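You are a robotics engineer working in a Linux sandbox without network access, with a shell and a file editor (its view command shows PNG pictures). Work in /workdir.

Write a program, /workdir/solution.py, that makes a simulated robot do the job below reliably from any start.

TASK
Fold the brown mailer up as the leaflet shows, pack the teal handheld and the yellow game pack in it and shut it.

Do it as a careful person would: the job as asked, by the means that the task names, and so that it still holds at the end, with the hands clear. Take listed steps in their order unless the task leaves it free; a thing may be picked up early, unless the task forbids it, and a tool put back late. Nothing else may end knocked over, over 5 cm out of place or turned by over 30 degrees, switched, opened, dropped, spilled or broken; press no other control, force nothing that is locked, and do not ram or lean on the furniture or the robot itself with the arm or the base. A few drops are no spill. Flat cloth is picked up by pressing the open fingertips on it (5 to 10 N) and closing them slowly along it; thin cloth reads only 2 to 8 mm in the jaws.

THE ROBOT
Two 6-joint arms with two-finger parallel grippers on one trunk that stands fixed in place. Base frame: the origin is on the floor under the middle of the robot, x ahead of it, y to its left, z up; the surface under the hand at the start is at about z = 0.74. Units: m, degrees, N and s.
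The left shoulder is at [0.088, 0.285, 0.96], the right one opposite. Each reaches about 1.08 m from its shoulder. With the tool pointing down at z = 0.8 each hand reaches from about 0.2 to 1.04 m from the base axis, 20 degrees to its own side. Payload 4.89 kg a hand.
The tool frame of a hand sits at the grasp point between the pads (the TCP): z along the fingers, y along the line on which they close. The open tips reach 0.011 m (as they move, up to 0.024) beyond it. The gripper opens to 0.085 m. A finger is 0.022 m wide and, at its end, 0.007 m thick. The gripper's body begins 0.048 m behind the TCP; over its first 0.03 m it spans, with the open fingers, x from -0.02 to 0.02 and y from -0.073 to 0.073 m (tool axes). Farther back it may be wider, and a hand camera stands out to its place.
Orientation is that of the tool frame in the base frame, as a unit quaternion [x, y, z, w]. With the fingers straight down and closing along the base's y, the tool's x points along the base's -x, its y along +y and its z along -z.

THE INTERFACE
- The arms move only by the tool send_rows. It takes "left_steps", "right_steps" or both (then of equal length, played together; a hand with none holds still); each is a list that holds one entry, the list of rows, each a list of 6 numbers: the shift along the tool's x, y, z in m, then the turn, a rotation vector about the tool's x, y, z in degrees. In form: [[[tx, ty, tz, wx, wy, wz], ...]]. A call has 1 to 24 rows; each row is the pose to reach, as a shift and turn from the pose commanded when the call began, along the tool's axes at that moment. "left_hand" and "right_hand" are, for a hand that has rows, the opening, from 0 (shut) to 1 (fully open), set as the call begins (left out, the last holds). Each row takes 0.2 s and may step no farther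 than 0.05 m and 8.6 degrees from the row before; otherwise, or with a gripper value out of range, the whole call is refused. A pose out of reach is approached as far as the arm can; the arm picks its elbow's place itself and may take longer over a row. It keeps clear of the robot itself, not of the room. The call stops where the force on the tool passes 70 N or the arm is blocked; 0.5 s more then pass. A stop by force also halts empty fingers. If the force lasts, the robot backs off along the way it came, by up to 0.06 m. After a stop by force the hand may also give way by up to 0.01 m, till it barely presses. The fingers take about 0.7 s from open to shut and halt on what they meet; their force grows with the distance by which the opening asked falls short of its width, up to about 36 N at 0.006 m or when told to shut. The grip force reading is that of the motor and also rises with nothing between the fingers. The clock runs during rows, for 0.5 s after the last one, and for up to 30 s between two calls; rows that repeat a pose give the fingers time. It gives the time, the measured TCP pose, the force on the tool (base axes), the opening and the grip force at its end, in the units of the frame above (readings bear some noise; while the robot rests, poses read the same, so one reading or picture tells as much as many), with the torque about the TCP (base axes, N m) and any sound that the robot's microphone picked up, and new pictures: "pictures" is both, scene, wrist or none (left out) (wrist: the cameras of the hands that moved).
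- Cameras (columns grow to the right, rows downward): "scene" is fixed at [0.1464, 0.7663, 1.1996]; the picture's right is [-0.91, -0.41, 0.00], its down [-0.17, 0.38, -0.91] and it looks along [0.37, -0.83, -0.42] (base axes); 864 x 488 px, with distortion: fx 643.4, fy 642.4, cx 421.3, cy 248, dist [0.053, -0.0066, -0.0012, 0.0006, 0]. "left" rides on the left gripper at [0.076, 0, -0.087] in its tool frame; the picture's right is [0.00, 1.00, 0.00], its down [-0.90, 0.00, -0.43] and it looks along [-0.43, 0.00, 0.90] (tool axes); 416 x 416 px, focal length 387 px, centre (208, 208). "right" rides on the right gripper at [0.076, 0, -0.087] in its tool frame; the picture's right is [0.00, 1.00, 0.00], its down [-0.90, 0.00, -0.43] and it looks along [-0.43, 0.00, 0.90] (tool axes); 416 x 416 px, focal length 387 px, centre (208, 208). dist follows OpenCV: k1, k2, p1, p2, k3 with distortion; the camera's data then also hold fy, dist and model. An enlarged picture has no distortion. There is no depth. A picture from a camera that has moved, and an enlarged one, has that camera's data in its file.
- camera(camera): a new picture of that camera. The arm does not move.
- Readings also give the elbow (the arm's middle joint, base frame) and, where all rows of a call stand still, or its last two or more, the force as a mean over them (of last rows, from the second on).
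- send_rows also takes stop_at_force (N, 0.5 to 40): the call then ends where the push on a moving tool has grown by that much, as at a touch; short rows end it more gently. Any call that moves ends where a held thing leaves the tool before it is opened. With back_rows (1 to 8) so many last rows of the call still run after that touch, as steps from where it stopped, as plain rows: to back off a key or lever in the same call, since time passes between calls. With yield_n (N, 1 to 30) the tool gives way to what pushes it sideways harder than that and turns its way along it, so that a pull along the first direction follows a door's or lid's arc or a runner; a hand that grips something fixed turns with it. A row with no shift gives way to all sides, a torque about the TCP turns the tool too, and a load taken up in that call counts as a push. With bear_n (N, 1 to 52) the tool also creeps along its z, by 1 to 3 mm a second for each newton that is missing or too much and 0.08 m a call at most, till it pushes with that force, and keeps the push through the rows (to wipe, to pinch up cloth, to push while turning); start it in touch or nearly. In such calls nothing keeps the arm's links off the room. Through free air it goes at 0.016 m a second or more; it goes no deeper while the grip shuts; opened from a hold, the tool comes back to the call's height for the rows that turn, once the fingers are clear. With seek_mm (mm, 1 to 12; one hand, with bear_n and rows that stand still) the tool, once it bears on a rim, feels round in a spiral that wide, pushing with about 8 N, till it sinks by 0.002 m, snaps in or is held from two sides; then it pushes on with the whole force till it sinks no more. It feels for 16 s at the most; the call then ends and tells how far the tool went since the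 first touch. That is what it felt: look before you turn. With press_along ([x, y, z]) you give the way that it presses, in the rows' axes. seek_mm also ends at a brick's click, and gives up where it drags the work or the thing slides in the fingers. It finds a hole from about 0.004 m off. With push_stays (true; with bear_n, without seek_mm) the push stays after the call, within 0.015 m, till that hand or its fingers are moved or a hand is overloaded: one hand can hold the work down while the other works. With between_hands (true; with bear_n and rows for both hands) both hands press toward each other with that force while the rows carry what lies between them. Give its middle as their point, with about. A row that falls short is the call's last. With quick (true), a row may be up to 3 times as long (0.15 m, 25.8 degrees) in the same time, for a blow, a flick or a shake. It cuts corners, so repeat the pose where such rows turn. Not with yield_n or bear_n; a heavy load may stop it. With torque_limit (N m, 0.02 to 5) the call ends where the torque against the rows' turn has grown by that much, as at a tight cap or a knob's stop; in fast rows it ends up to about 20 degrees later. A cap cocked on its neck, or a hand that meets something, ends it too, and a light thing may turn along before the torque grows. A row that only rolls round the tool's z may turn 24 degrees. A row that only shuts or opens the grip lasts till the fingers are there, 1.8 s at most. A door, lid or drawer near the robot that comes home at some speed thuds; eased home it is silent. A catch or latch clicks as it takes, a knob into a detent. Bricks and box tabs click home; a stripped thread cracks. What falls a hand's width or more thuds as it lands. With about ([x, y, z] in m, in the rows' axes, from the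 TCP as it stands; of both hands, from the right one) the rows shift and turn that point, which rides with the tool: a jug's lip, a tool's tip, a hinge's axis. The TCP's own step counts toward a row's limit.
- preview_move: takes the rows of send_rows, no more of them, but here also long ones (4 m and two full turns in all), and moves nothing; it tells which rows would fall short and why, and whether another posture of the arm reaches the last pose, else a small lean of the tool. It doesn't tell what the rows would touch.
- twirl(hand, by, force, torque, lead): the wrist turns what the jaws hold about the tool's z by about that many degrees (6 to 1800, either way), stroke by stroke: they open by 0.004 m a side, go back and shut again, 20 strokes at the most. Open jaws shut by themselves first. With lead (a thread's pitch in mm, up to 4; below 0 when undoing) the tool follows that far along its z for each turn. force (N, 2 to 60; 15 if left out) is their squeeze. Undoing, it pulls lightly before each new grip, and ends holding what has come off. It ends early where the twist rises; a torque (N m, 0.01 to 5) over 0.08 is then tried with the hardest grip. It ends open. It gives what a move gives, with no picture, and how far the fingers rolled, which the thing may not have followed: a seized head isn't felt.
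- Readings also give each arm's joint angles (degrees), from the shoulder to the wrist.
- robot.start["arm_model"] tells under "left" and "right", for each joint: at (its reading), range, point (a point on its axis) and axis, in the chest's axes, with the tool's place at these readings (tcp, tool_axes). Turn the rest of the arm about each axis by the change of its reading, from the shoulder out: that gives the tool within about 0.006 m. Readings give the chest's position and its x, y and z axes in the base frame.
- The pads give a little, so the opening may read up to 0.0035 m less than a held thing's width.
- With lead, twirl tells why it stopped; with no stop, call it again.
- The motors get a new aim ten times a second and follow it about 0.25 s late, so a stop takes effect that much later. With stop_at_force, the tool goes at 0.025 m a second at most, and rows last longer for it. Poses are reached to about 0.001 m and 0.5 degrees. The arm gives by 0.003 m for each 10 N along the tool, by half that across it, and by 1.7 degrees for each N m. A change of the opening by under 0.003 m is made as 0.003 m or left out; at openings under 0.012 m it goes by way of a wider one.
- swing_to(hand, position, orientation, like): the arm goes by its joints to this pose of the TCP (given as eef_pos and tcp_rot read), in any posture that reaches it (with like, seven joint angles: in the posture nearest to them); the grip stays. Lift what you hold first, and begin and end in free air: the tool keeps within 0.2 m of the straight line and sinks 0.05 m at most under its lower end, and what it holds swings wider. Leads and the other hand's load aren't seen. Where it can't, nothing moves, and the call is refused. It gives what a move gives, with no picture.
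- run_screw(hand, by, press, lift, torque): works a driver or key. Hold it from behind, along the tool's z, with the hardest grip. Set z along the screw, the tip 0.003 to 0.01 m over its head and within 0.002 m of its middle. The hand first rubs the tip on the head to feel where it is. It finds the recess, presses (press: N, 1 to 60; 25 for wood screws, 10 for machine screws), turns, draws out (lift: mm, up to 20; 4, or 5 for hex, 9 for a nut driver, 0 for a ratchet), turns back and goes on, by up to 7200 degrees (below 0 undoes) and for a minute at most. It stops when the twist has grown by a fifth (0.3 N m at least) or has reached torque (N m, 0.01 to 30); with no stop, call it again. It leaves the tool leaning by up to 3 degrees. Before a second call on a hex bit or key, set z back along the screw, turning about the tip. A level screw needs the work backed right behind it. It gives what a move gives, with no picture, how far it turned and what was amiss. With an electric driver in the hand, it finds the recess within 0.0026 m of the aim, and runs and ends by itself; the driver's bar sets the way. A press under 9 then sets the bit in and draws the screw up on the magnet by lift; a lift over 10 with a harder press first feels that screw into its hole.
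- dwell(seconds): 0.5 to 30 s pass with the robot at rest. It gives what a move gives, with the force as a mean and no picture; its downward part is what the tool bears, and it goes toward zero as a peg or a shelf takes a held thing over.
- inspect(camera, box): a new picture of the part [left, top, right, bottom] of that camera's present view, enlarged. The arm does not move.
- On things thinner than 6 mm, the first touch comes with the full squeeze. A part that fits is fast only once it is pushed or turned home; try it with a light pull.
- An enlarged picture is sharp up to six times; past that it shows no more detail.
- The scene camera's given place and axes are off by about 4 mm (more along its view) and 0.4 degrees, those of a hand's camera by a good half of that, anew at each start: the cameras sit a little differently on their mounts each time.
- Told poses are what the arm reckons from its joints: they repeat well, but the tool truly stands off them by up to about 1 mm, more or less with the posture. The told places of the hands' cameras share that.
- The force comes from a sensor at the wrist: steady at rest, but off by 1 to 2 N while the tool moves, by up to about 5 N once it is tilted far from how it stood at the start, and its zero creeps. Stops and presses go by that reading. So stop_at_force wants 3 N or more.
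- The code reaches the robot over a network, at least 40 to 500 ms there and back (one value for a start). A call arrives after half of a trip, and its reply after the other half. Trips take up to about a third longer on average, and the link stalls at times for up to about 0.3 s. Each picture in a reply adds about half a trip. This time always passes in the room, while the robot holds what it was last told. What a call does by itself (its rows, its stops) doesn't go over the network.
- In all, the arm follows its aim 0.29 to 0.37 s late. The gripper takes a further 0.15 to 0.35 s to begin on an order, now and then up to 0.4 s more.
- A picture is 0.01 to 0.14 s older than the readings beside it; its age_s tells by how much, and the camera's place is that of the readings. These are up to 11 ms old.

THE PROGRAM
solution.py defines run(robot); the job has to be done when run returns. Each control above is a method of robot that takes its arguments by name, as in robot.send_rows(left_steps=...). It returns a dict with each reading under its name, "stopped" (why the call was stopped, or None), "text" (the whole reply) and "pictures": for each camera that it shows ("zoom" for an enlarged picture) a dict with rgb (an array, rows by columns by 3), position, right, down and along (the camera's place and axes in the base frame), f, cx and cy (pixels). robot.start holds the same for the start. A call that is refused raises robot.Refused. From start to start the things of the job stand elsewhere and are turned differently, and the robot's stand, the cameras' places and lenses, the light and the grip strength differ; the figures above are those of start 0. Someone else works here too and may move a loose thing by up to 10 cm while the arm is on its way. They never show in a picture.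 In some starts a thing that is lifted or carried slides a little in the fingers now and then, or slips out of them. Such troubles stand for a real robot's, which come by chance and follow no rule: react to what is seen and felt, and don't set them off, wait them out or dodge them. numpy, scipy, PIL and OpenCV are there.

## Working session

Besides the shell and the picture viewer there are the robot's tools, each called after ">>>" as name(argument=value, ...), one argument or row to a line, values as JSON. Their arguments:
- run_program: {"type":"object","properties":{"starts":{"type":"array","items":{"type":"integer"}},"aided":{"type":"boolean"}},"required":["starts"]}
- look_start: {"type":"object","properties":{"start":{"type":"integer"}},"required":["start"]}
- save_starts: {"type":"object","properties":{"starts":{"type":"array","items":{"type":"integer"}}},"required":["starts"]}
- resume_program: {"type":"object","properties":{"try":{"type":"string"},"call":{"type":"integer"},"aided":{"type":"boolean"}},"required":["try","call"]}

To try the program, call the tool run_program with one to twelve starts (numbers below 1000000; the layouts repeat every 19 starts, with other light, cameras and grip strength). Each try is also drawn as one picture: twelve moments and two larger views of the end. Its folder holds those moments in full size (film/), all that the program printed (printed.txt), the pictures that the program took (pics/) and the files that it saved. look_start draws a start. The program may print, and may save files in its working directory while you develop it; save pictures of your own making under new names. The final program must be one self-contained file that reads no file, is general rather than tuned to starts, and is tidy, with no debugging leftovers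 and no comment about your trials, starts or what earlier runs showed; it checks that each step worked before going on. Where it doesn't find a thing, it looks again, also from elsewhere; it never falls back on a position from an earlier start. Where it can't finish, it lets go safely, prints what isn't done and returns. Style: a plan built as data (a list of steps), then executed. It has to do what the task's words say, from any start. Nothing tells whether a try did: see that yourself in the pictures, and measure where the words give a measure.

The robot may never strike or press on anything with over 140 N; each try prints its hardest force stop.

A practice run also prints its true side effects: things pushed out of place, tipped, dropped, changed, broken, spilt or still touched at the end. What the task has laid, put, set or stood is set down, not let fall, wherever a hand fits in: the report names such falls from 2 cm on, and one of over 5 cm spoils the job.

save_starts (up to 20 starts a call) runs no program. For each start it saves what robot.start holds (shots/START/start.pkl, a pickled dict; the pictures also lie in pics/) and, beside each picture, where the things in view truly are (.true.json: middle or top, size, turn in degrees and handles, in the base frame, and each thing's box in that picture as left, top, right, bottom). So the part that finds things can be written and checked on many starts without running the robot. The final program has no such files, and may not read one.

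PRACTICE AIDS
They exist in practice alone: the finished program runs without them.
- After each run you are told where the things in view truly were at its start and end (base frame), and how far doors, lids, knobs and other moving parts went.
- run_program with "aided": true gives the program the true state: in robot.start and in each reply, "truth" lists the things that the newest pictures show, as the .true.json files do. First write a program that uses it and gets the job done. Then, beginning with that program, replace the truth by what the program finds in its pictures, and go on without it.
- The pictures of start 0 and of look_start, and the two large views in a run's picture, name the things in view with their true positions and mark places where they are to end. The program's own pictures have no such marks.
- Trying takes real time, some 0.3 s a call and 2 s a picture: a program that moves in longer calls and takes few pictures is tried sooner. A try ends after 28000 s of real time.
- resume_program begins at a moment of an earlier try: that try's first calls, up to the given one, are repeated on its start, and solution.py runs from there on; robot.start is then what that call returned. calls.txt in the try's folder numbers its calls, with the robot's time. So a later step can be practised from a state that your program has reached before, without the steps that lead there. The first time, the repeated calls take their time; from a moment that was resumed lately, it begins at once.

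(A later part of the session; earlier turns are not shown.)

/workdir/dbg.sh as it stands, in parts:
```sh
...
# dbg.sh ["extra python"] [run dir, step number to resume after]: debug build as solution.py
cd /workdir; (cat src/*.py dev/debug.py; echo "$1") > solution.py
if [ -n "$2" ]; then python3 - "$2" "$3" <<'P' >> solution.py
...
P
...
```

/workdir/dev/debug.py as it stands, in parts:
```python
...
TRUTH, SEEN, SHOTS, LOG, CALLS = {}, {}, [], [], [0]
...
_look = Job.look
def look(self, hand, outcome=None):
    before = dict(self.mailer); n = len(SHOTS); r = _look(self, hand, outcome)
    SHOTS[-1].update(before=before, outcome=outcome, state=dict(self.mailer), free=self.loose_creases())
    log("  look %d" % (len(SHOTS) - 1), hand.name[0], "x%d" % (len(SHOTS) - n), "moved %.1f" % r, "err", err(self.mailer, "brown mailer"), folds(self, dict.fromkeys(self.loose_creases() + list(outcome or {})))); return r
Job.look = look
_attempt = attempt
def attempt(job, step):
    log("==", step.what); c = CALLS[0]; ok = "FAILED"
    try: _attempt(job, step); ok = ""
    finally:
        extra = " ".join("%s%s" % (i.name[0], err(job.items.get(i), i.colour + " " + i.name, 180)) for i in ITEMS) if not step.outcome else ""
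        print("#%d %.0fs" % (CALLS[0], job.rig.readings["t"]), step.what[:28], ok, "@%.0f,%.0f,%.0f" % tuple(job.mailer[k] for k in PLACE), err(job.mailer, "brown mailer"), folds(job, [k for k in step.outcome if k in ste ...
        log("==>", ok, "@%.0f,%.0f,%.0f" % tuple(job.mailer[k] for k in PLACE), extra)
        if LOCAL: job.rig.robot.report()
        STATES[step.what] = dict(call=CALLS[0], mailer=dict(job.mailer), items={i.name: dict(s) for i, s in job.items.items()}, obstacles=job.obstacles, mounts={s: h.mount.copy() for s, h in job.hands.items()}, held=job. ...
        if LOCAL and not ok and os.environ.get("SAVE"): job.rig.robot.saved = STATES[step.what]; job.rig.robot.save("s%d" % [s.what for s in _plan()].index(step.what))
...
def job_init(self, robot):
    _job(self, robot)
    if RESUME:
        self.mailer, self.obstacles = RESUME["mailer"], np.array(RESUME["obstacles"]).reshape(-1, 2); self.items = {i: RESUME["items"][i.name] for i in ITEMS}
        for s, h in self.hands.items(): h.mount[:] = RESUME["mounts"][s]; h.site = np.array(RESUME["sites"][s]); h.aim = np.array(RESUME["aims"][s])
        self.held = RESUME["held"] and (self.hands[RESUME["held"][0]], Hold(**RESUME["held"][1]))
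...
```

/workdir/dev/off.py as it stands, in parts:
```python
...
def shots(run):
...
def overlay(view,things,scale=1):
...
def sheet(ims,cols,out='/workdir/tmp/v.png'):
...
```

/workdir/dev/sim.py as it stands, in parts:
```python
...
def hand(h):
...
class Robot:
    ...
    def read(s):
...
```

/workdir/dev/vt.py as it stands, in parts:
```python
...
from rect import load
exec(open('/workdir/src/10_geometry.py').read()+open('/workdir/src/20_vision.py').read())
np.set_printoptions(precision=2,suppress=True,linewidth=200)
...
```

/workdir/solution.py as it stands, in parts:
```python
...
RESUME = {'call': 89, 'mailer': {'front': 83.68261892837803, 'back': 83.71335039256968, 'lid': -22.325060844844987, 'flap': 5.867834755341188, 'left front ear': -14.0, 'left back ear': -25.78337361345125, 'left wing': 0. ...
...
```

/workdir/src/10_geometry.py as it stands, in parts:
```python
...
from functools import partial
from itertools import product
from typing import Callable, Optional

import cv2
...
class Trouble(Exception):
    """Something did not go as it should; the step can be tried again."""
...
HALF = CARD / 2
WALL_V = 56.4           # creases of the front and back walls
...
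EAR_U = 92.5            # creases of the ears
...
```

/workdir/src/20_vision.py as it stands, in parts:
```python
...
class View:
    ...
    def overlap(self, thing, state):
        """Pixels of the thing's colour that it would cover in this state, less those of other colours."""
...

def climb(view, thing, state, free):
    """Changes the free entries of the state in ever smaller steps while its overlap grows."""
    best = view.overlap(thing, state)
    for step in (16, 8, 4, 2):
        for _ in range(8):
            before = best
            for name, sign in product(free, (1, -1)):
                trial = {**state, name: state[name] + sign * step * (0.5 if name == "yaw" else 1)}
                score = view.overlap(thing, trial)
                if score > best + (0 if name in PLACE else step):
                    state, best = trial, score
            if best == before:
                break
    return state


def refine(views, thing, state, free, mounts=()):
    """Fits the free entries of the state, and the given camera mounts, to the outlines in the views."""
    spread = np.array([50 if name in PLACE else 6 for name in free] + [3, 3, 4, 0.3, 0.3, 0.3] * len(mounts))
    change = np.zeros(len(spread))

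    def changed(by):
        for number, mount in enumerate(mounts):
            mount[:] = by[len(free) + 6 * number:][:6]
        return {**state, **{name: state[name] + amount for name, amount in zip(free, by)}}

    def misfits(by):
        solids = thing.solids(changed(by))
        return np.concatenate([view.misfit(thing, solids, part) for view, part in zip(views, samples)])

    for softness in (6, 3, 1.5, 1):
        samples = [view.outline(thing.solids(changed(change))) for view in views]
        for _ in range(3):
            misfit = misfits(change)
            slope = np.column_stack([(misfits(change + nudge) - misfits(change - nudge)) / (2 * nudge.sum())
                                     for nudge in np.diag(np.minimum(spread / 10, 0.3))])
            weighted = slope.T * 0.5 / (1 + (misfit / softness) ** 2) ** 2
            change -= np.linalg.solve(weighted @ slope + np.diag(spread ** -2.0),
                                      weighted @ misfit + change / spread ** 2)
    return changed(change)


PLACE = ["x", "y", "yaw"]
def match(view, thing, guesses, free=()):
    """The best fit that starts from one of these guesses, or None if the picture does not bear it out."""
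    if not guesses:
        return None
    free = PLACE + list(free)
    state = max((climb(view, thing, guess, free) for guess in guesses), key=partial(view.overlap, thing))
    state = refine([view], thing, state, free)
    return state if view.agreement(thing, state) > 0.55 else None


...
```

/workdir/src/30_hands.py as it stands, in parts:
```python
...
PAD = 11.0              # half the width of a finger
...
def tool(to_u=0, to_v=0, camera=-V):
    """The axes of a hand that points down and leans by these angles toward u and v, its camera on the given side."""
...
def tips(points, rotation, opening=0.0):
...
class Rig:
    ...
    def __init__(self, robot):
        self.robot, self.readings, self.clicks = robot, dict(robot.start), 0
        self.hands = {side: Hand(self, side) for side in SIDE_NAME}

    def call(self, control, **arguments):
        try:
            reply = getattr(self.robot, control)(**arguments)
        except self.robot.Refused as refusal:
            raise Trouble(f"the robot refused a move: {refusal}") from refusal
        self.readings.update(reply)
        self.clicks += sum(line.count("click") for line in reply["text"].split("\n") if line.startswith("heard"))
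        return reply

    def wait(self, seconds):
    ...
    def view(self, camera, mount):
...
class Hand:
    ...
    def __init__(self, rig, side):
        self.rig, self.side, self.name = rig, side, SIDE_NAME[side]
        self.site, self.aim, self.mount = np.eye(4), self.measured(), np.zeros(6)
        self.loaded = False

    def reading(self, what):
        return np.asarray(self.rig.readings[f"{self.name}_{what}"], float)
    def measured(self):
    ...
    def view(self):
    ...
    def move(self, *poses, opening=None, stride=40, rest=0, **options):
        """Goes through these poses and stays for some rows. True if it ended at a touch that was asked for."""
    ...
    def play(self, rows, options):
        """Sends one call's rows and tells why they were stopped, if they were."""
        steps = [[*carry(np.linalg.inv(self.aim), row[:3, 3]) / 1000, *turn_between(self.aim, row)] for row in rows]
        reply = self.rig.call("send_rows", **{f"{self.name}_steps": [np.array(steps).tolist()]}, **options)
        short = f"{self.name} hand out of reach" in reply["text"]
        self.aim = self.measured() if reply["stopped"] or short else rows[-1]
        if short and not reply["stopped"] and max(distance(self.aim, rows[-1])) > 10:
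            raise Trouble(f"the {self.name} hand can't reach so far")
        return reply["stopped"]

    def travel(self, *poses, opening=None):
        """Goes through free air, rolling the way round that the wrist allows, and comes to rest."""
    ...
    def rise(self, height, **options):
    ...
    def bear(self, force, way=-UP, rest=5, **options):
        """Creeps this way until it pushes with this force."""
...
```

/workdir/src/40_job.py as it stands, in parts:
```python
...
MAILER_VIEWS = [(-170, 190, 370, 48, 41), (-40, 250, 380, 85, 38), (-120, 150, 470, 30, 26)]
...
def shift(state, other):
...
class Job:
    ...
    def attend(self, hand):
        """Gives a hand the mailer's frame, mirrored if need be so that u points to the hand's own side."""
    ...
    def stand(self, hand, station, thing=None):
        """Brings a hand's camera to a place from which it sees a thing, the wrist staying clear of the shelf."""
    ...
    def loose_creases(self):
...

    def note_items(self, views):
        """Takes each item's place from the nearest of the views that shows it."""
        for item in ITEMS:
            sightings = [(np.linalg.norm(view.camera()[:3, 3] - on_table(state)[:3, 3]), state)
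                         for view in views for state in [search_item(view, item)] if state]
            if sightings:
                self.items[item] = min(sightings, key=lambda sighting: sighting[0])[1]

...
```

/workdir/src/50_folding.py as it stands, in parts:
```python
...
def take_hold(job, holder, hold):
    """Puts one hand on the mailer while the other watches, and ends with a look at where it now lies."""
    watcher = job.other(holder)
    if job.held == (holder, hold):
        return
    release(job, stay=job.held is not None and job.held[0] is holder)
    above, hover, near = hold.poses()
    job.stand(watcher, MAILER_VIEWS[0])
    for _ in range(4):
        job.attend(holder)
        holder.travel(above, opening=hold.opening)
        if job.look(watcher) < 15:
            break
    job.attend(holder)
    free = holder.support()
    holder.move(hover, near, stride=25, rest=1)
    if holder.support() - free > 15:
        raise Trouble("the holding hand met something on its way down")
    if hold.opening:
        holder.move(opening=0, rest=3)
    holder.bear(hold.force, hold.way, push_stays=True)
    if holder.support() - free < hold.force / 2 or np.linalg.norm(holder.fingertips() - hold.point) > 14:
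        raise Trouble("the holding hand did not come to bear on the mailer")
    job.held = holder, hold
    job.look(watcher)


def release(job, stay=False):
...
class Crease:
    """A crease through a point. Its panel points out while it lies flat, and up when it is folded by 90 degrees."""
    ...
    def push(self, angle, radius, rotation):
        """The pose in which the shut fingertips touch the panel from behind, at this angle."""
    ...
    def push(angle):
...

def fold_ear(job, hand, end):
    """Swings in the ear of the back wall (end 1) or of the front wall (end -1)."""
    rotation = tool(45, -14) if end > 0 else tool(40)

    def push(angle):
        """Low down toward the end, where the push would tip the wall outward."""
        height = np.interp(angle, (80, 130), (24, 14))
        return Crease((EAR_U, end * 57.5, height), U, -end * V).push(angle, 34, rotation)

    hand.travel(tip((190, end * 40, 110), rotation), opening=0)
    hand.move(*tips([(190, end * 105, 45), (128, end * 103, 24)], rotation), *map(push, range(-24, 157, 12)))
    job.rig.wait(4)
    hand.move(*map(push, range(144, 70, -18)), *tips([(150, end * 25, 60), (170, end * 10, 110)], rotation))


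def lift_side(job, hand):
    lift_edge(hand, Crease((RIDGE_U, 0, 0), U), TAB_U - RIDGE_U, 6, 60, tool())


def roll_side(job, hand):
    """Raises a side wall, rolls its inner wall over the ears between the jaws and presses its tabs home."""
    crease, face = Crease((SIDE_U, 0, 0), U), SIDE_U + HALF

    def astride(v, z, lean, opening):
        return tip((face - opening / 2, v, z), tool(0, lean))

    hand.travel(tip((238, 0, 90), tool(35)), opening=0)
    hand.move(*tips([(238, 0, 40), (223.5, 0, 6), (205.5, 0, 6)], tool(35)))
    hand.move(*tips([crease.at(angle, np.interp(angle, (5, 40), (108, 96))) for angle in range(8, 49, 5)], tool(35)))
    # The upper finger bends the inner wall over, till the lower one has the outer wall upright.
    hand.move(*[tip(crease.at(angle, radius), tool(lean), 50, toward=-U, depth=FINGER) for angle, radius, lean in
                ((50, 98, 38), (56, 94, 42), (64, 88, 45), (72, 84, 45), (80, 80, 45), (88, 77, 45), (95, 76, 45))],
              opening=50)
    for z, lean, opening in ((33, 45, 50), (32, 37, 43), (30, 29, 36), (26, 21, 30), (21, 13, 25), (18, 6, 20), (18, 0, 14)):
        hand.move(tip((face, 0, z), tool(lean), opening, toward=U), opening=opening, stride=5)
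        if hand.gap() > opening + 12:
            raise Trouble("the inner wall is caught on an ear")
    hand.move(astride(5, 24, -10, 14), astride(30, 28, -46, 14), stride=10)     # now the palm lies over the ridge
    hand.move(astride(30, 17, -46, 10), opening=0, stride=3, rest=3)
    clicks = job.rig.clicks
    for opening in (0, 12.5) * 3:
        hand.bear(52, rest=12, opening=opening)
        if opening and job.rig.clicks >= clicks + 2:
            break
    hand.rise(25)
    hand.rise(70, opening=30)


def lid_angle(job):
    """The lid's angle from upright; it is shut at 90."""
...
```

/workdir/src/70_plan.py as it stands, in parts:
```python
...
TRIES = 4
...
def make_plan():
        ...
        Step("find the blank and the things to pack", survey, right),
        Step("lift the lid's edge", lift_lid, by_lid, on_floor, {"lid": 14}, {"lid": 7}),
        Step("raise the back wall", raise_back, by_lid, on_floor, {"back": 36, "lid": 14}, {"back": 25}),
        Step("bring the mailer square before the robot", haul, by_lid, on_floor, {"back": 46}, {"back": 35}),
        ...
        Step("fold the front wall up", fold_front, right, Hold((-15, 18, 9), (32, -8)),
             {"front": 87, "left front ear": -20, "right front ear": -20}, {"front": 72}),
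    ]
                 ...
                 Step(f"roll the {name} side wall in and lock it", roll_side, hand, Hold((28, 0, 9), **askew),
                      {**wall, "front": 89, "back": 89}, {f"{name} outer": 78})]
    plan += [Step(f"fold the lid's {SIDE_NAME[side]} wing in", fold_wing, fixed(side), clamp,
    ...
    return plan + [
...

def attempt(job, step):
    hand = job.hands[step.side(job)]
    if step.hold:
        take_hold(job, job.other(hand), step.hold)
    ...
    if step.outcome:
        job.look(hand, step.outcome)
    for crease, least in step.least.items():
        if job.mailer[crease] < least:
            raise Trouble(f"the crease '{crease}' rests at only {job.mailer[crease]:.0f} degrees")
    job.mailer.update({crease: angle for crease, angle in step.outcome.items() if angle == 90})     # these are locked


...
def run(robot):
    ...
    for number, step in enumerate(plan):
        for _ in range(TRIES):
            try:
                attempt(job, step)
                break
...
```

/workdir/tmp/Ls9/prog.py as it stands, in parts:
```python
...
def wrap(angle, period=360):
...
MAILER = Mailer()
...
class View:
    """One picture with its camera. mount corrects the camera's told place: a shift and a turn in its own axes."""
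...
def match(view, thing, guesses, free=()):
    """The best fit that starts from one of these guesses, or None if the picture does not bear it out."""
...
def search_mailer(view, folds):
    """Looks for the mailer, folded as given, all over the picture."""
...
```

>>> resume_program(
  try="049_start4",
  call=89,
  aided=true,
)

```text
start 4: the program ran to its end; ended at 351 s after 78 calls; force stops 0; side effects: none; picture: runs/050_start4/film.png
truly, at the start (base frame, m): brown mailer middle [0.49, 0.09, 0.741], turned -96.0 degrees; teal handheld middle [0.609, -0.185, 0.749], turned 32.0 degrees; brown mailer inside top [0.494, 0.09, 0.743], turned -96.0 degrees; yellow game pack middle [0.657, 0.272, 0.748], turned -140.0 degrees; yellow cloth middle [0.69, -0.363, 0.756], its own corners [[0.665, -0.295, 0.741], [0.614, -0.378, 0.741], [0.744, -0.483, 0.741], [0.784, -0.305, 0.741]], 34% lying open; brown mailer right lid wing middle [0.649, -0.034, 0.741], turned to 0.0 degrees (shut 90.0, open 0.0); brown mailer right back ear middle [0.561, -0.036, 0.741], turned to 0.0 degrees (shut 90.0, open 0.0); brown mailer right inner wall middle [0.469, -0.1, 0.741], turned to 0.0 degrees (shut 90.0, open 0.0); mailer leaflet middle [0.927, -0.043, 0.873], turned -97.0 degrees; brown mailer right wall top middle [0.473, -0.068, 0.741], turned to 0.0 degrees (shut 90.0, open 0.0); brown mailer left inner wall middle [0.51, 0.279, 0.741], turned to 0.0 degrees (shut 90.0, open 0.0); brown mailer right outer wall middle [0.476, -0.035, 0.741], turned to -0.0 degrees (shut 90.0, open 0.0); brown mailer left wall top middle [0.507, 0.247, 0.741], turned to 0.0 degrees (shut 90.0, open 0.0); brown mailer left back ear middle [0.586, 0.198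, 0.741], turned to 0.0 degrees (shut 90.0, open 0.0); brown mailer left lid wing middle [0.671, 0.177, 0.741], turned to 0.0 degrees (shut 90.0, open 0.0); brown mailer left outer wall middle [0.503, 0.215, 0.741], turned to -0.0 degrees (shut 90.0, open 0.0)
truly, at the end (base frame, m): brown mailer middle [0.504, 0.051, 0.741], turned -89.0 degrees; teal handheld middle [0.609, -0.185, 0.749], turned 32.0 degrees; brown mailer inside top [0.508, 0.051, 0.743], turned -89.0 degrees; yellow game pack middle [0.657, 0.272, 0.748], turned -140.0 degrees; brown mailer right wall top middle [0.505, -0.042, 0.801], turned to 88.1 degrees (shut 90.0, open 0.0); brown mailer right lid wing middle [0.588, -0.054, 0.851], turned to -0.0 degrees (shut 90.0, open 0.0); brown mailer right front ear middle [0.473, -0.042, 0.77], turned to 89.5 degrees (shut 90.0, open 0.0); brown mailer tuck flap middle [0.617, 0.052, 0.924], turned to 8.7 degrees (shut 90.0, open 0.0); brown mailer left lid wing middle [0.585, 0.158, 0.851], turned to 0.1 degrees (shut 90.0, open 0.0); brown mailer right outer wall middle [0.505, -0.045, 0.771], turned to 89.5 degrees (shut 90.0, open 0.0); brown mailer right inner wall middle [0.505, -0.038, 0.772], turned to 91.3 degrees (shut 90.0, open 0.0); brown mailer lid middle [0.586, 0.052, 0.85], turned to -24.1 degrees (shut 90.0, open 0.0); brown mailer front wall middle [0.447, 0.051, 0.771], turned to 88.8 degrees (shut 90.0, open 0.0); brown mailer left front ear middle [0.471, 0.143, 0.77], turned to 89.9 degrees (shut 90.0, open 0.0); brown mailer left back ear middle [0.536, 0.142, 0.77], turned to 93.7 degrees (shut 90.0, open 0.0); brown mailer left outer wall middle [0.503, 0.177, 0.742], turned to 0.1 degrees (shut 90.0, open 0.0)
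truly, parts that move: brown mailer right lid wing turns from 90 (shut) to 0 (open) degrees: 0 at the start, 0 to 0 on the way, -0 at the end; brown mailer right back ear turns from 90 (shut) to 0 (open) degrees: 0 at the start, -51.6 to 154.2 on the way, 89.5 at the end; brown mailer right inner wall turns from 90 (shut) to 0 (open) degrees: 0 at the start, 0 to 130 on the way, 91.3 at the end; brown mailer right wall top turns from 90 (shut) to 0 (open) degrees: 0 at the start, -0.4 to 88.9 on the way, 88.1 at the end; brown mailer left inner wall turns from 90 (shut) to 0 (open) degrees: 0 at the start, 0 to 0 on the way, -0 at the end; brown mailer right outer wall turns from 90 (shut) to 0 (open) degrees: -0 at the start, -0.1 to 90.5 on the way, 89.5 at the end; brown mailer left wall top turns from 90 (shut) to 0 (open) degrees: 0 at the start, 0 to 0 on the way, -0 at the end; brown mailer left back ear turns from 90 (shut) to 0 (open) degrees: 0 at the start, -51.6 to 160.6 on the way, 93.7 at the end
#102 216s fold the right back ear in  @501,52,-90 (1.3 0.6 -0.3) rbe=87/89 
#108 234s fold the right front ear in  @501,51,-90 (0.5 0.4 -0.2) rfe=87/89 
#123 258s lift the right side's edge  @502,51,-90 (0.5 0.4 -0.2) ri=24/25 
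#143 296s roll the right side wall in   @505,51,-89 (1.6 0.2 -0.4) ro=90/90 rr=90/88 ri=90/91 front=73/88 back=86/88 
#158 328s fold the left back ear in  @505,51,-89 (1.1 -0.2 -0.3) lbe=87/94 
#164 346s fold the left front ear in FAILED @505,51,-89 (1.4 0.1 -0.3) lfe=2/90 
Trying to fold the left front ear in: the crease 'left front ear' rests at only 2 degrees
Not done: fold the left front ear in; lift the left side's edge; roll the left side wall in and lock it
```

```bash
cd /workdir; cut -c1-200 runs/050_start4/log.txt | grep -v "^  #.*other -\?[01]$" | sed -n '1,200p' | awk '/look|==/ || /#1(2[4-9]|3[0-9]|4[0-3]) /'; cat dev/off.py
```

```text
== fold the right back ear in
  look 0 r x1 moved 0.1 err (0.9 0.4 -0.2) lid=-23/-24 flap=7/9 front=79/88 back=84/85
  look 1 r x1 moved 0.2 err (1.1 0.4 -0.2) lid=-23/-24 flap=8/9 front=79/88 back=84/85
  look 2 r x1 moved 0.4 err (1.3 0.6 -0.3) lid=-23/-24 flap=7/9 front=79/88 back=77/78 rbe=87/89
==>  @501,52,-90 
== fold the right front ear in
  look 3 r x1 moved 0.3 err (0.5 0.4 -0.2) lid=-22/-24 flap=5/9 front=73/83 back=77/78 rfe=87/89
==>  @501,51,-90 
== lift the right side's edge
  look 4 r x1 moved 0.1 err (0.4 0.3 -0.2) lid=-22/-24 flap=6/9 front=74/83 back=77/78
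  look 5 r x1 moved 0.2 err (0.5 0.3 -0.1) lid=-22/-24 flap=7/9 front=74/83 back=77/78
  look 6 r x1 moved 0.2 err (0.5 0.4 -0.2) lid=-22/-24 flap=7/9 front=74/83 back=77/78 ri=24/25
==>  @502,51,-90 
== roll the right side wall in and lock it
  #124 261s r 9 tip [237.2  -0.1  89.9] F [-0.2 -1.5 -0.1] g0.0 other 39
  #125 263s r 4 tip [206.7  -0.7   5.9] F [ 0.8 -1.1 -0.1] g0.0 other 39
  #126 265s r 9 tip [160.9  -0.1  71.2] F [ 2.1 -0.9 -0.3] g0.0 other 39
  #127 267s r 7 tip [111.5  -0.   53.9] F [2.  0.  2.8] g50.8 other 39
  #128 269s r 7 tip [80.8  0.  50.4] F [ 3.3 -2.7  1.7] g50.5 other 39
  #129 270s r 2 tip [80.3 -0.1 45. ] F [ 2.3 -2.1  1.9] g42.3 other 39
  #130 272s r 2 tip [82.2 -0.5 38.6] F [ 1.  -1.3  2. ] g34.8 other 39
  #131 274s r 2 tip [83.7  0.  32.3] F [ 0.2 -0.3  3.4] g29.6 other 39
  #132 277s r 2 tip [84.9 -0.  23.6] F [-0.9  1.  -0.3] g26.7 other 39 stopped in row 2 (right hand): the held thing left the tool; the commanded pose is now the measured one
  #133 278s r 1 tip [85.   0.1 23.7] F [-1.2 -1.7 -0.5] g26.4 other 39
  #134 279s r 1 tip [87.1  0.4 22.1] F [1.4 0.1 4.7] g22.0 other 39
  #135 280s r 1 tip [89.7  0.  20.5] F [ 1. -3.  7.] g17.1 other 39
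  #136 283s r 7 tip [90.1 28.2 29.2] F [-3.  -9.2  4.6] g15.7 other 40
  #137 285s r 7 tip [93.1 29.5 26.4] F [ 3.8 -6.4 24.5] g9.3 other 40
  #138 288s r 13 tip [93.  29.3 21.4] F [ 4.4 -7.3 52.1] g9.6 other 40
  #139 291s r 13 tip [91.2 27.9 16.8] F [ 0.5 -3.4 50.4] g12.8 other 40 heard: click, click
  #140 292s r 1 tip [92.1 29.9 22.6] F [-1.9 -2.9  2.9] g12.8 other 41
  #141 294s r 2 tip [91.9 29.6 93.9] F [-1.5 -3.1  3.6] g29.6 other 41
  #142 296s r 9 tip [ 397.  -65. 1018.] F [-0.2  0.9  0.6] g85.3 other 41
  look 7 r x1 moved 4.7 err (1.6 0.2 -0.4) lid=-21/-24 flap=2/9 front=73/88 back=86/88 ro=90/90 rr=90/88 ri=90/91
==>  @505,51,-89 
== fold the left back ear in
  look 8 l x1 moved 0.6 err (1.7 -0.2 -0.3) lid=-24/-24 flap=7/9 front=87/88 back=87/88
  look 9 l x1 moved 0.5 err (1.6 -0.6 -0.4) lid=-25/-24 flap=10/9 front=87/88 back=88/88
  look 10 l x1 moved 0.8 err (1.1 -0.2 -0.3) lid=-25/-24 flap=11/9 front=87/88 back=89/88 lbe=87/94
==>  @505,51,-89 
== fold the left front ear in
  look 11 l x1 moved 0.5 err (1.4 0.1 -0.3) lid=-25/-24 flap=9/9 front=105/89 back=89/88 lfe=2/90
==> FAILED @505,51,-89 
"""Offline replay helpers."""
import sys,pickle,glob,time; sys.path.insert(0,'/workdir/dev')
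exec(''.join(open(f).read()+'\n' for f in sorted(glob.glob('/workdir/src/*.py'))))
np.set_printoptions(precision=2,suppress=True,linewidth=200)
def shots(run):
    S=pickle.load(open(glob.glob(f'/workdir/runs/{run}/shots.pkl')[0],'rb'))
    for s in S: s['picture']['rgb']=cv2.imdecode(np.frombuffer(s['picture']['rgb'],np.uint8),1)
    return S
def overlay(view,things,scale=1):
    im=np.ascontiguousarray((np.clip(cv2.resize(view.rgb,None,fx=scale,fy=scale,interpolation=cv2.INTER_CUBIC),0,1)*255).astype(np.uint8)[:,:,::-1])
    h=cv2.resize(view.hidden,None,fx=scale,fy=scale,interpolation=cv2.INTER_NEAREST)>0; im[h]=im[h]*.7+np.array([60,0,60])
    for th,st in things:
        if not st: continue
        so=th.solids(st); sm=view.outline(so); mf=view.misfit(th,so,sm); c=np.vstack(so)[sm[:,:2].astype(int)]; px=view.project(c[:,0]*(1-sm[:,2:])+c[:,1]*sm[:,2:])
        for p,m in zip(px,mf): cv2.circle(im,tuple(int(v) for v in ((p+.5)*scale-.5)*4),5,(0,200,0) if abs(m)<.7 else (0,0,255) if m>0 else (255,0,0),-1,shift=2)
    return im
def err(st,t,per=360): return 'none' if not st else '%5.1f %5.1f %5.1f'%(st['x']-t['centre'][0]*1e3,st['y']-t['centre'][1]*1e3,wrap(st['yaw']-t['yaw'],per))
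def sheet(ims,cols,out='/workdir/tmp/v.png'):
    h=max(i.shape[0] for i in ims); w=max(i.shape[1] for i in ims); ims=[np.pad(i,((0,h-i.shape[0]),(0,w-i.shape[1]),(0,0))) for i in ims]; ims+=[ims[0]*0]*(-len(ims)%cols)
    cv2.imwrite(out,np.vstack([np.hstack(ims[i:i+cols]) for i in range(0,len(ims),cols)]))
```

```bash
cd /workdir; python3 - <<'P'
exec(open('dev/off.py').read())
S=shots('050_start4'); ims=[]
for i in (2,3,7,8,10,11):
    s=S[i]; v=View(s['picture'],s['mount'],s['occluders']); ims.append(overlay(v,[(MAILER,s['state'])],1.5))
sheet(ims,3)
P
```

```text
(no output)
```

View /workdir/tmp/v.png

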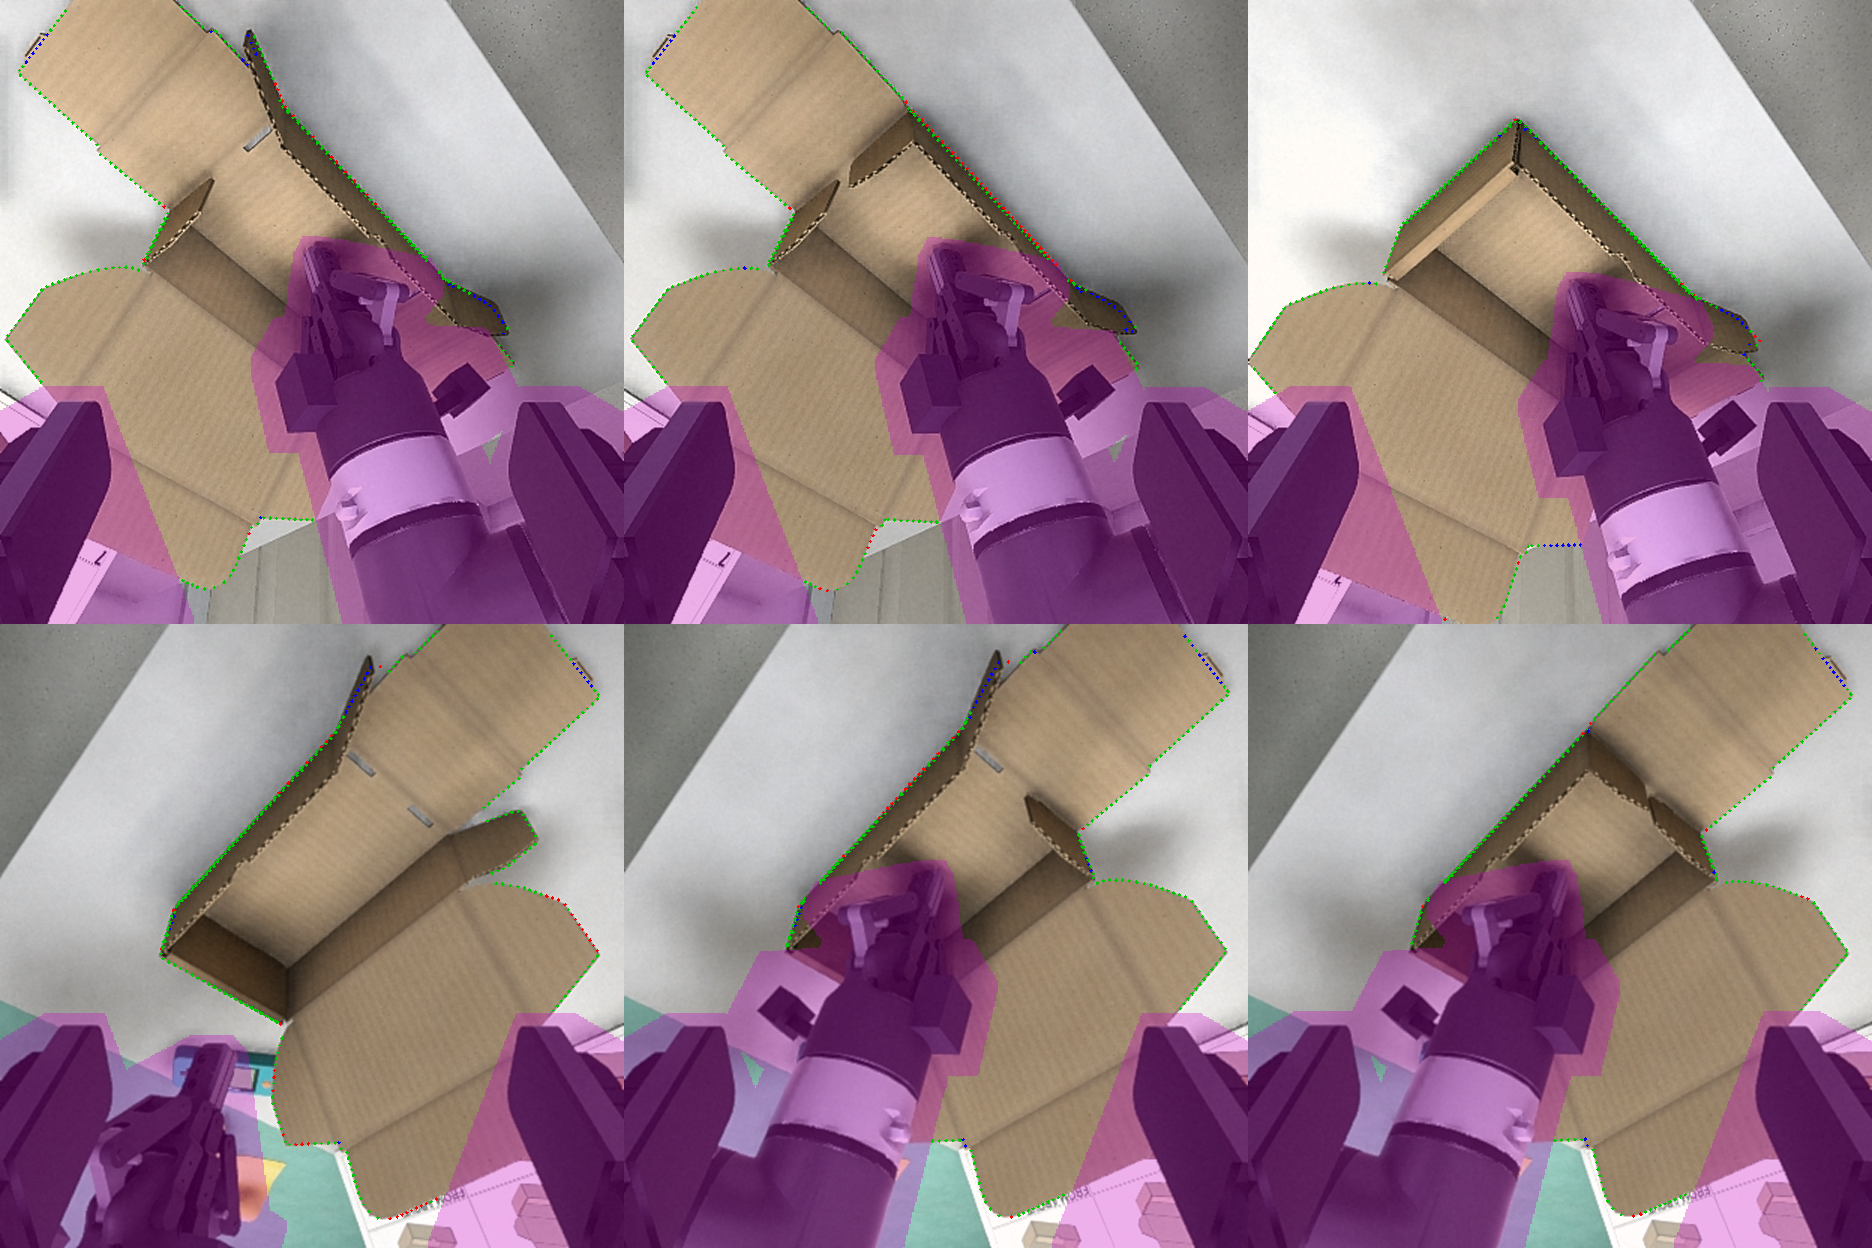

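```bash
cd /workdir; python3 - <<'P'
p='src/50_folding.py'; s=open(p).read()
a=s.index('def fold_ear'); b=s.index('def lift_side')
s=s[:a]+'''def fold_ear(job, hand, end):
    """Swings in the ear of the back wall (end 1) or of the front wall (end -1)."""
    rotation = tool(45, -14) if end > 0 else tool(40)
    crease = Crease((EAR_U, end * 57.5, 22), U, -end * V)

    def way(*points):
        return tips([(u, end * v, z) for u, v, z in points], rotation)

    hand.travel(*way((190, 40, 110)), opening=0)
    hand.move(*way((190, 105, 45), (128, 103, 24)), *[crease.push(angle, 34, rotation) for angle in range(-24, 157, 12)])
    job.rig.wait(4)
    hand.move(*[crease.push(angle, 34, rotation) for angle in range(144, 70, -18)], *way((125, 35, 28), (120, 85, 28)))
    # That has tipped the wall outward and lifted the ear into the side wall's way, so the wall is set upright again.
    hand.move(*way((86, 85, 30), (86, WALL_V + HALF + PAD, 30)), rest=2)
    hand.move(*way((86, 85, 30), (170, 70, 60), (170, 10, 110)))


'''+s[b:]
s=s.replace('''    clicks = job.rig.clicks
    for opening in (0, 12.5) * 3:
        hand.bear(52, rest=12, opening=opening)
        if opening and job.rig.clicks >= clicks + 2:
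            break
    hand.rise(25)
    hand.rise(70, opening=30)
''','''    for opening in (0, 12.5) * 3:
        hand.bear(52, rest=12, opening=opening)
        if opening and hand.clicks >= 2:
            break
    hand.rise(25)
    hand.rise(70, opening=30)
    if hand.clicks < 2:
        raise Trouble("the tabs have not clicked home")
''')
open(p,'w').write(s)

p='src/30_hands.py'; s=open(p).read()
s=s.replace("self.robot, self.readings, self.clicks = robot, dict(robot.start), 0","self.robot, self.readings = robot, dict(robot.start)")
s=s.replace('''        self.clicks += sum(line.count("click") for line in reply["text"].split("\\n") if line.startswith("heard"))\n''','')
s=s.replace("        self.loaded = False\n\n    def reading","        self.loaded, self.clicks = False, 0\n\n    def reading")
s=s.replace('''        short = f"{self.name} hand out''','''        self.clicks += sum(line.count("click") for line in reply["text"].split("\\n") if line.startswith("heard"))
        short = f"{self.name} hand out''')
open(p,'w').write(s)

p='src/20_vision.py'; s=open(p).read()
a=s.index('def climb'); b=s.index('def refine')
s=s[:a]+'''def climb(view, thing, guess, free):
    """Changes the free entries of a guess in ever smaller steps while it fits better. Gives its score and the state.

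    A crease counts as less likely the farther it is from its guess, so one that the outline doesn't show stays put.
    """
    def score(state):
        return view.overlap(thing, state) - sum(abs(state[name] - guess[name]) for name in free if name not in PLACE)

    best, state = score(guess), guess
    for step in (16, 8, 4, 2):
        for _ in range(8):
            before = best
            for name, sign in product(free, (1, -1)):
                trial = {**state, name: state[name] + sign * step * (0.5 if name == "yaw" else 1)}
                best, state = max((best, state), (score(trial), trial), key=itemgetter(0))
            if best == before:
                break
    return best, state


'''+s[b:]
s=s.replace('''    state = max((climb(view, thing, guess, free) for guess in guesses), key=partial(view.overlap, thing))
''','''    _, state = max((climb(view, thing, guess, free) for guess in guesses), key=itemgetter(0))
''')
open(p,'w').write(s)
p='src/10_geometry.py'; s=open(p).read()
s=s.replace("from itertools import product\n","from itertools import product\nfrom operator import itemgetter\n")
open(p,'w').write(s)
P
grep -n "loose_creases" -A4 src/40_job.py | head -30
```

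```text
43:    def loose_creases(self):
44-        locked = all(self.mailer[f"{name} outer"] == 90 for name in SIDE_NAME.values())
45-        return ["lid", "flap"] + ([] if locked else ["front", "back"])
46-
47-    def look(self, hand, outcome=None):
--
50:        free = list(dict.fromkeys(self.loose_creases() + [name for name in outcome or {} if "ridge" not in name and ("inner" not in name or outcome[name] != 90)]))
51-        for station in MAILER_VIEWS:
52-            self.stand(hand, station)
53-            view = hand.view()
54-            seen = (match(view, MAILER, [expected] + [self.mailer] * bool(outcome), free)
```

```bash
cd /workdir; python3 - <<'P'
p='src/40_job.py'; s=open(p).read()
a=s.index('    def loose_creases'); b=s.index('    def note_items')
s=s[:a]+'''    def loose_creases(self):
        """The creases that may change whenever the mailer is handled; a locked side wall holds the back wall."""
        return ["lid", "flap"] + ([] if any(hand.clicks for hand in self.hands.values()) else ["back"])

    def look(self, hand, outcomes=({},), doubted=()):
        """Finds the mailer anew and tells how far it has moved.

        Its creases have come to the angles of one of the outcomes; the doubted ones are measured.
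        """
        guesses = [{**self.mailer, **outcome} for outcome in outcomes]
        free = list(dict.fromkeys([*self.loose_creases(), *doubted]))
        for station in MAILER_VIEWS:
            self.stand(hand, station)
            view = hand.view()
            seen = match(view, MAILER, guesses, free) or search_mailer(view, guesses[0])
            if seen:
                moved = shift(seen, self.mailer) + 2 * abs(wrap(seen["yaw"] - self.mailer["yaw"]))
                self.mailer = seen
                self.attend(hand)
                return moved
        raise Trouble("the mailer can't be made out")

'''+s[b:]
open(p,'w').write(s)

p='src/50_folding.py'; s=open(p).read()
s=s.replace('''    job.held = holder, hold
    job.look(watcher)
''','''    job.held = holder, hold
    if job.look(watcher) > 10:
        raise Trouble("the mailer moved as the holding hand came down")
''')
open(p,'w').write(s)

p='src/70_plan.py'; s=open(p).read()
s=s.replace('''        job.look(hand, step.outcome)
''','''        job.look(hand, [step.outcome, {}], step.least)
''')
s=s.replace('''    job.mailer.update({crease: angle for crease, angle in step.outcome.items() if angle == 90})     # these are locked
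''','')
s=s.replace('''def attempt(job, step):
    hand = job.hands[step.side(job)]
''','''def attempt(job, step, again):
    hand = job.hands[step.side(job)]
    if again and step.outcome:
        halfway = {crease: (job.mailer[crease] + angle) / 2 for crease, angle in step.outcome.items()}
        job.look(hand, [{}, halfway, step.outcome], step.least)
''')
s=s.replace('''        for _ in range(TRIES):
            try:
                attempt(job, step)''','''        for count in range(TRIES):
            try:
                attempt(job, step, again=count > 0)''')
s=s.replace('{f"{name} outer": 78}','{f"{name} outer": 68}').replace('{"front": 72}','{"front": 62}')
open(p,'w').write(s)

p='dev/debug.py'; s=open(p).read()
s=s.replace('''def look(self, hand, outcome=None):
    before = dict(self.mailer); n = len(SHOTS); r = _look(self, hand, outcome)
    SHOTS[-1].update(before=before, outcome=outcome, state=dict(self.mailer), free=self.loose_creases())''','''def look(self, hand, outcomes=({},), doubted=()):
    before = dict(self.mailer); n = len(SHOTS); r = _look(self, hand, outcomes, doubted); outcome = {k: v for o in outcomes for k, v in o.items()}
    SHOTS[-1].update(before=before, outcomes=outcomes, doubted=list(doubted), state=dict(self.mailer), free=self.loose_creases())''')
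s=s.replace("dict.fromkeys(self.loose_creases() + list(outcome or {}))","dict.fromkeys(self.loose_creases() + ['front'] + list(outcome or {}))")
s=s.replace("def attempt(job, step):","def attempt(job, step, again):").replace("_attempt(job, step)","_attempt(job, step, again)")
s=s.replace("aims={s: h.aim for s, h in job.hands.items()})","aims={s: h.aim for s, h in job.hands.items()}, clicks={s: h.clicks for s, h in job.hands.items()})")
s=s.replace('h.aim = np.array(RESUME["aims"][s])','h.aim = np.array(RESUME["aims"][s]); h.clicks = RESUME.get("clicks", {}).get(s, 0)')
open(p,'w').write(s)
P
./dbg.sh "TRIES=2" 049_start4 6
```

```text
resume at call 89
```

>>> resume_program(
  try="049_start4",
  call=89,
  aided=true,
)

```text
start 4: the program ran to its end; ended at 693 s after 270 calls; force stops 1, the hardest at 70 N; side effects: none; picture: runs/051_start4/film.png
truly, at the start (base frame, m): brown mailer middle [0.49, 0.09, 0.741], turned -96.0 degrees; teal handheld middle [0.609, -0.185, 0.749], turned 32.0 degrees; brown mailer inside top [0.494, 0.09, 0.743], turned -96.0 degrees; yellow game pack middle [0.657, 0.272, 0.748], turned -140.0 degrees; yellow cloth middle [0.69, -0.363, 0.756], its own corners [[0.665, -0.295, 0.741], [0.614, -0.378, 0.741], [0.744, -0.483, 0.741], [0.784, -0.305, 0.741]], 34% lying open; brown mailer right lid wing middle [0.649, -0.034, 0.741], turned to 0.0 degrees (shut 90.0, open 0.0); brown mailer right back ear middle [0.561, -0.036, 0.741], turned to 0.0 degrees (shut 90.0, open 0.0); brown mailer right inner wall middle [0.469, -0.1, 0.741], turned to 0.0 degrees (shut 90.0, open 0.0); mailer leaflet middle [0.927, -0.043, 0.873], turned -97.0 degrees; brown mailer right wall top middle [0.473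, -0.068, 0.741], turned to 0.0 degrees (shut 90.0, open 0.0); brown mailer left inner wall middle [0.51, 0.279, 0.741], turned to 0.0 degrees (shut 90.0, open 0.0); brown mailer right outer wall middle [0.476, -0.035, 0.741], turned to -0.0 degrees (shut 90.0, open 0.0); brown mailer left wall top middle [0.507, 0.247, 0.741], turned to 0.0 degrees (shut 90.0, open 0.0); brown mailer left back ear middle [0.586, 0.198, 0.741], turned to 0.0 degrees (shut 90.0, open 0.0); brown mailer left lid wing middle [0.671, 0.177, 0.741], turned to 0.0 degrees (shut 90.0, open 0.0); brown mailer left outer wall middle [0.503, 0.215, 0.741], turned to -0.0 degrees (shut 90.0, open 0.0)
truly, at the end (base frame, m): brown mailer middle [0.518, 0.048, 0.741], turned -95.0 degrees; teal handheld middle [0.547, 0.047, 0.752], turned 85.0 degrees; brown mailer inside top [0.522, 0.047, 0.743], turned -95.0 degrees; yellow game pack middle [0.493, 0.064, 0.751], turned -95.0 degrees; brown mailer right lid wing middle [0.578, -0.04, 0.859], turned to 95.9 degrees (shut 90.0, open 0.0); brown mailer right wall top middle [0.51, -0.045, 0.801], turned to 89.9 degrees (shut 90.0, open 0.0); brown mailer tuck flap middle [0.617, 0.039, 0.915], turned to 66.0 degrees (shut 90.0, open 0.0); brown mailer left lid wing middle [0.593, 0.124, 0.859], turned to 94.7 degrees (shut 90.0, open 0.0); brown mailer right front ear middle [0.479, -0.042, 0.77], turned to 89.5 degrees (shut 90.0, open 0.0); brown mailer left wall top middle [0.527, 0.14, 0.801], turned to 90.1 degrees (shut 90.0, open 0.0); brown mailer right outer wall middle [0.51, -0.048, 0.771], turned to 89.5 degrees (shut 90.0, open 0.0); brown mailer right inner wall middle [0.51, -0.041, 0.772], turned to 89.4 degrees (shut 90.0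, open 0.0); brown mailer lid middle [0.604, 0.04, 0.847], turned to -30.9 degrees (shut 90.0, open 0.0); brown mailer front wall middle [0.462, 0.053, 0.771], turned to 90.1 degrees (shut 90.0, open 0.0); brown mailer left outer wall middle [0.527, 0.143, 0.771], turned to 89.5 degrees (shut 90.0, open 0.0); brown mailer left inner wall middle [0.526, 0.136, 0.771], turned to 89.2 degrees (shut 90.0, open 0.0)
truly, parts that move: brown mailer right lid wing turns from 90 (shut) to 0 (open) degrees: 0 at the start, -24.2 to 166.3 on the way, 95.9 at the end; brown mailer right back ear turns from 90 (shut) to 0 (open) degrees: 0 at the start, -24.6 to 151 on the way, 89.5 at the end; brown mailer right inner wall turns from 90 (shut) to 0 (open) degrees: 0 at the start, 0 to 127.1 on the way, 89.4 at the end; brown mailer right wall top turns from 90 (shut) to 0 (open) degrees: 0 at the start, -0.2 to 91.1 on the way, 89.9 at the end; brown mailer left inner wall turns from 90 (shut) to 0 (open) degrees: 0 at the start, 0 to 139.8 on the way, 89.2 at the end; brown mailer right outer wall turns from 90 (shut) to 0 (open) degrees: -0 at the start, -0.1 to 90.4 on the way, 89.5 at the end; brown mailer left wall top turns from 90 (shut) to 0 (open) degrees: 0 at the start, -0.5 to 94.4 on the way, 90.1 at the end; brown mailer left back ear turns from 90 (shut) to 0 (open) degrees: 0 at the start, -24.6 to 157.6 on the way, 89.5 at the end
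#104 220s fold the right back ear in  @502,52,-90 (1.2 1.0 0.3) rbe=87/87 
#112 240s fold the right front ear in  @503,52,-90 (0.5 1.0 0.2) rfe=87/87 
#127 264s lift the right side's edge  @503,52,-90 (1.3 0.8 0.1) ri=25/26 
#140 288s roll the right side wall in  FAILED @503,52,-90 (0.3 1.8 -0.9) ro=0/90 rr=0/44 ri=25/123 front=84/88 back=75/80 
Trying to roll the right side wall in and lock it: stopped in row 7 (left hand): the force on the tool passed its limit at 70 N (the readings are from after the stop); the commanded pose is now the measured one
#174 346s roll the right side wall in   @506,51,-89 (1.9 0.8 0.5) ro=90/90 rr=90/89 ri=90/90 front=89/88 back=89/88 
#191 380s fold the left back ear in  @512,46,-94 (1.0 0.2 -0.3) lbe=87/91 
#199 401s fold the left front ear in  @512,47,-94 (1.8 -0.1 -0.4) lfe=87/89 
#214 425s lift the left side's edge  @512,47,-94 (1.3 -0.2 -0.2) li=22/25 
#235 463s roll the left side wall in a  @514,47,-95 (1.4 -0.2 -0.2) lo=90/90 lr=90/92 li=90/87 front=89/91 back=89/89 
#251 494s fold the lid's left wing in  @516,48,-96 (1.2 -0.7 0.3) lw=96/95 
#268 529s fold the lid's right wing in  @517,49,-95 (1.3 1.0 -0.3) rw=96/96 
#278 552s fold the lid's flap  @518,48,-95 (0.7 0.4 -0.3) flap=67/66 lid=-30/-31 
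#298 588s pack the handheld  @518,48,-95 (0.7 1.3 0.6)  h(1.3 0.9 0.4) g(1.0 0.4 0.2)
#305 599s slide the handheld to the ba  @518,48,-95 (0.7 1.3 0.6)  h(1.1 0.5 0.9) g(1.0 0.4 0.2)
#327 639s pack the game pack FAILED @519,47,-96 (0.8 -0.4 -0.7)  h(0.1 0.5 -0.1) g(160.4 209.1 -45.3)
Trying to pack the game pack: the game pack does not lie in the mailer
#355 686s pack the game pack FAILED @519,47,-96 (1.1 -1.2 -0.6)  h(1.5 -0.2 0.3) g(7.0 -1.6 -2.0)
Trying to pack the game pack: the game pack does not lie in the mailer
Not done: pack the game pack; shut the lid
```

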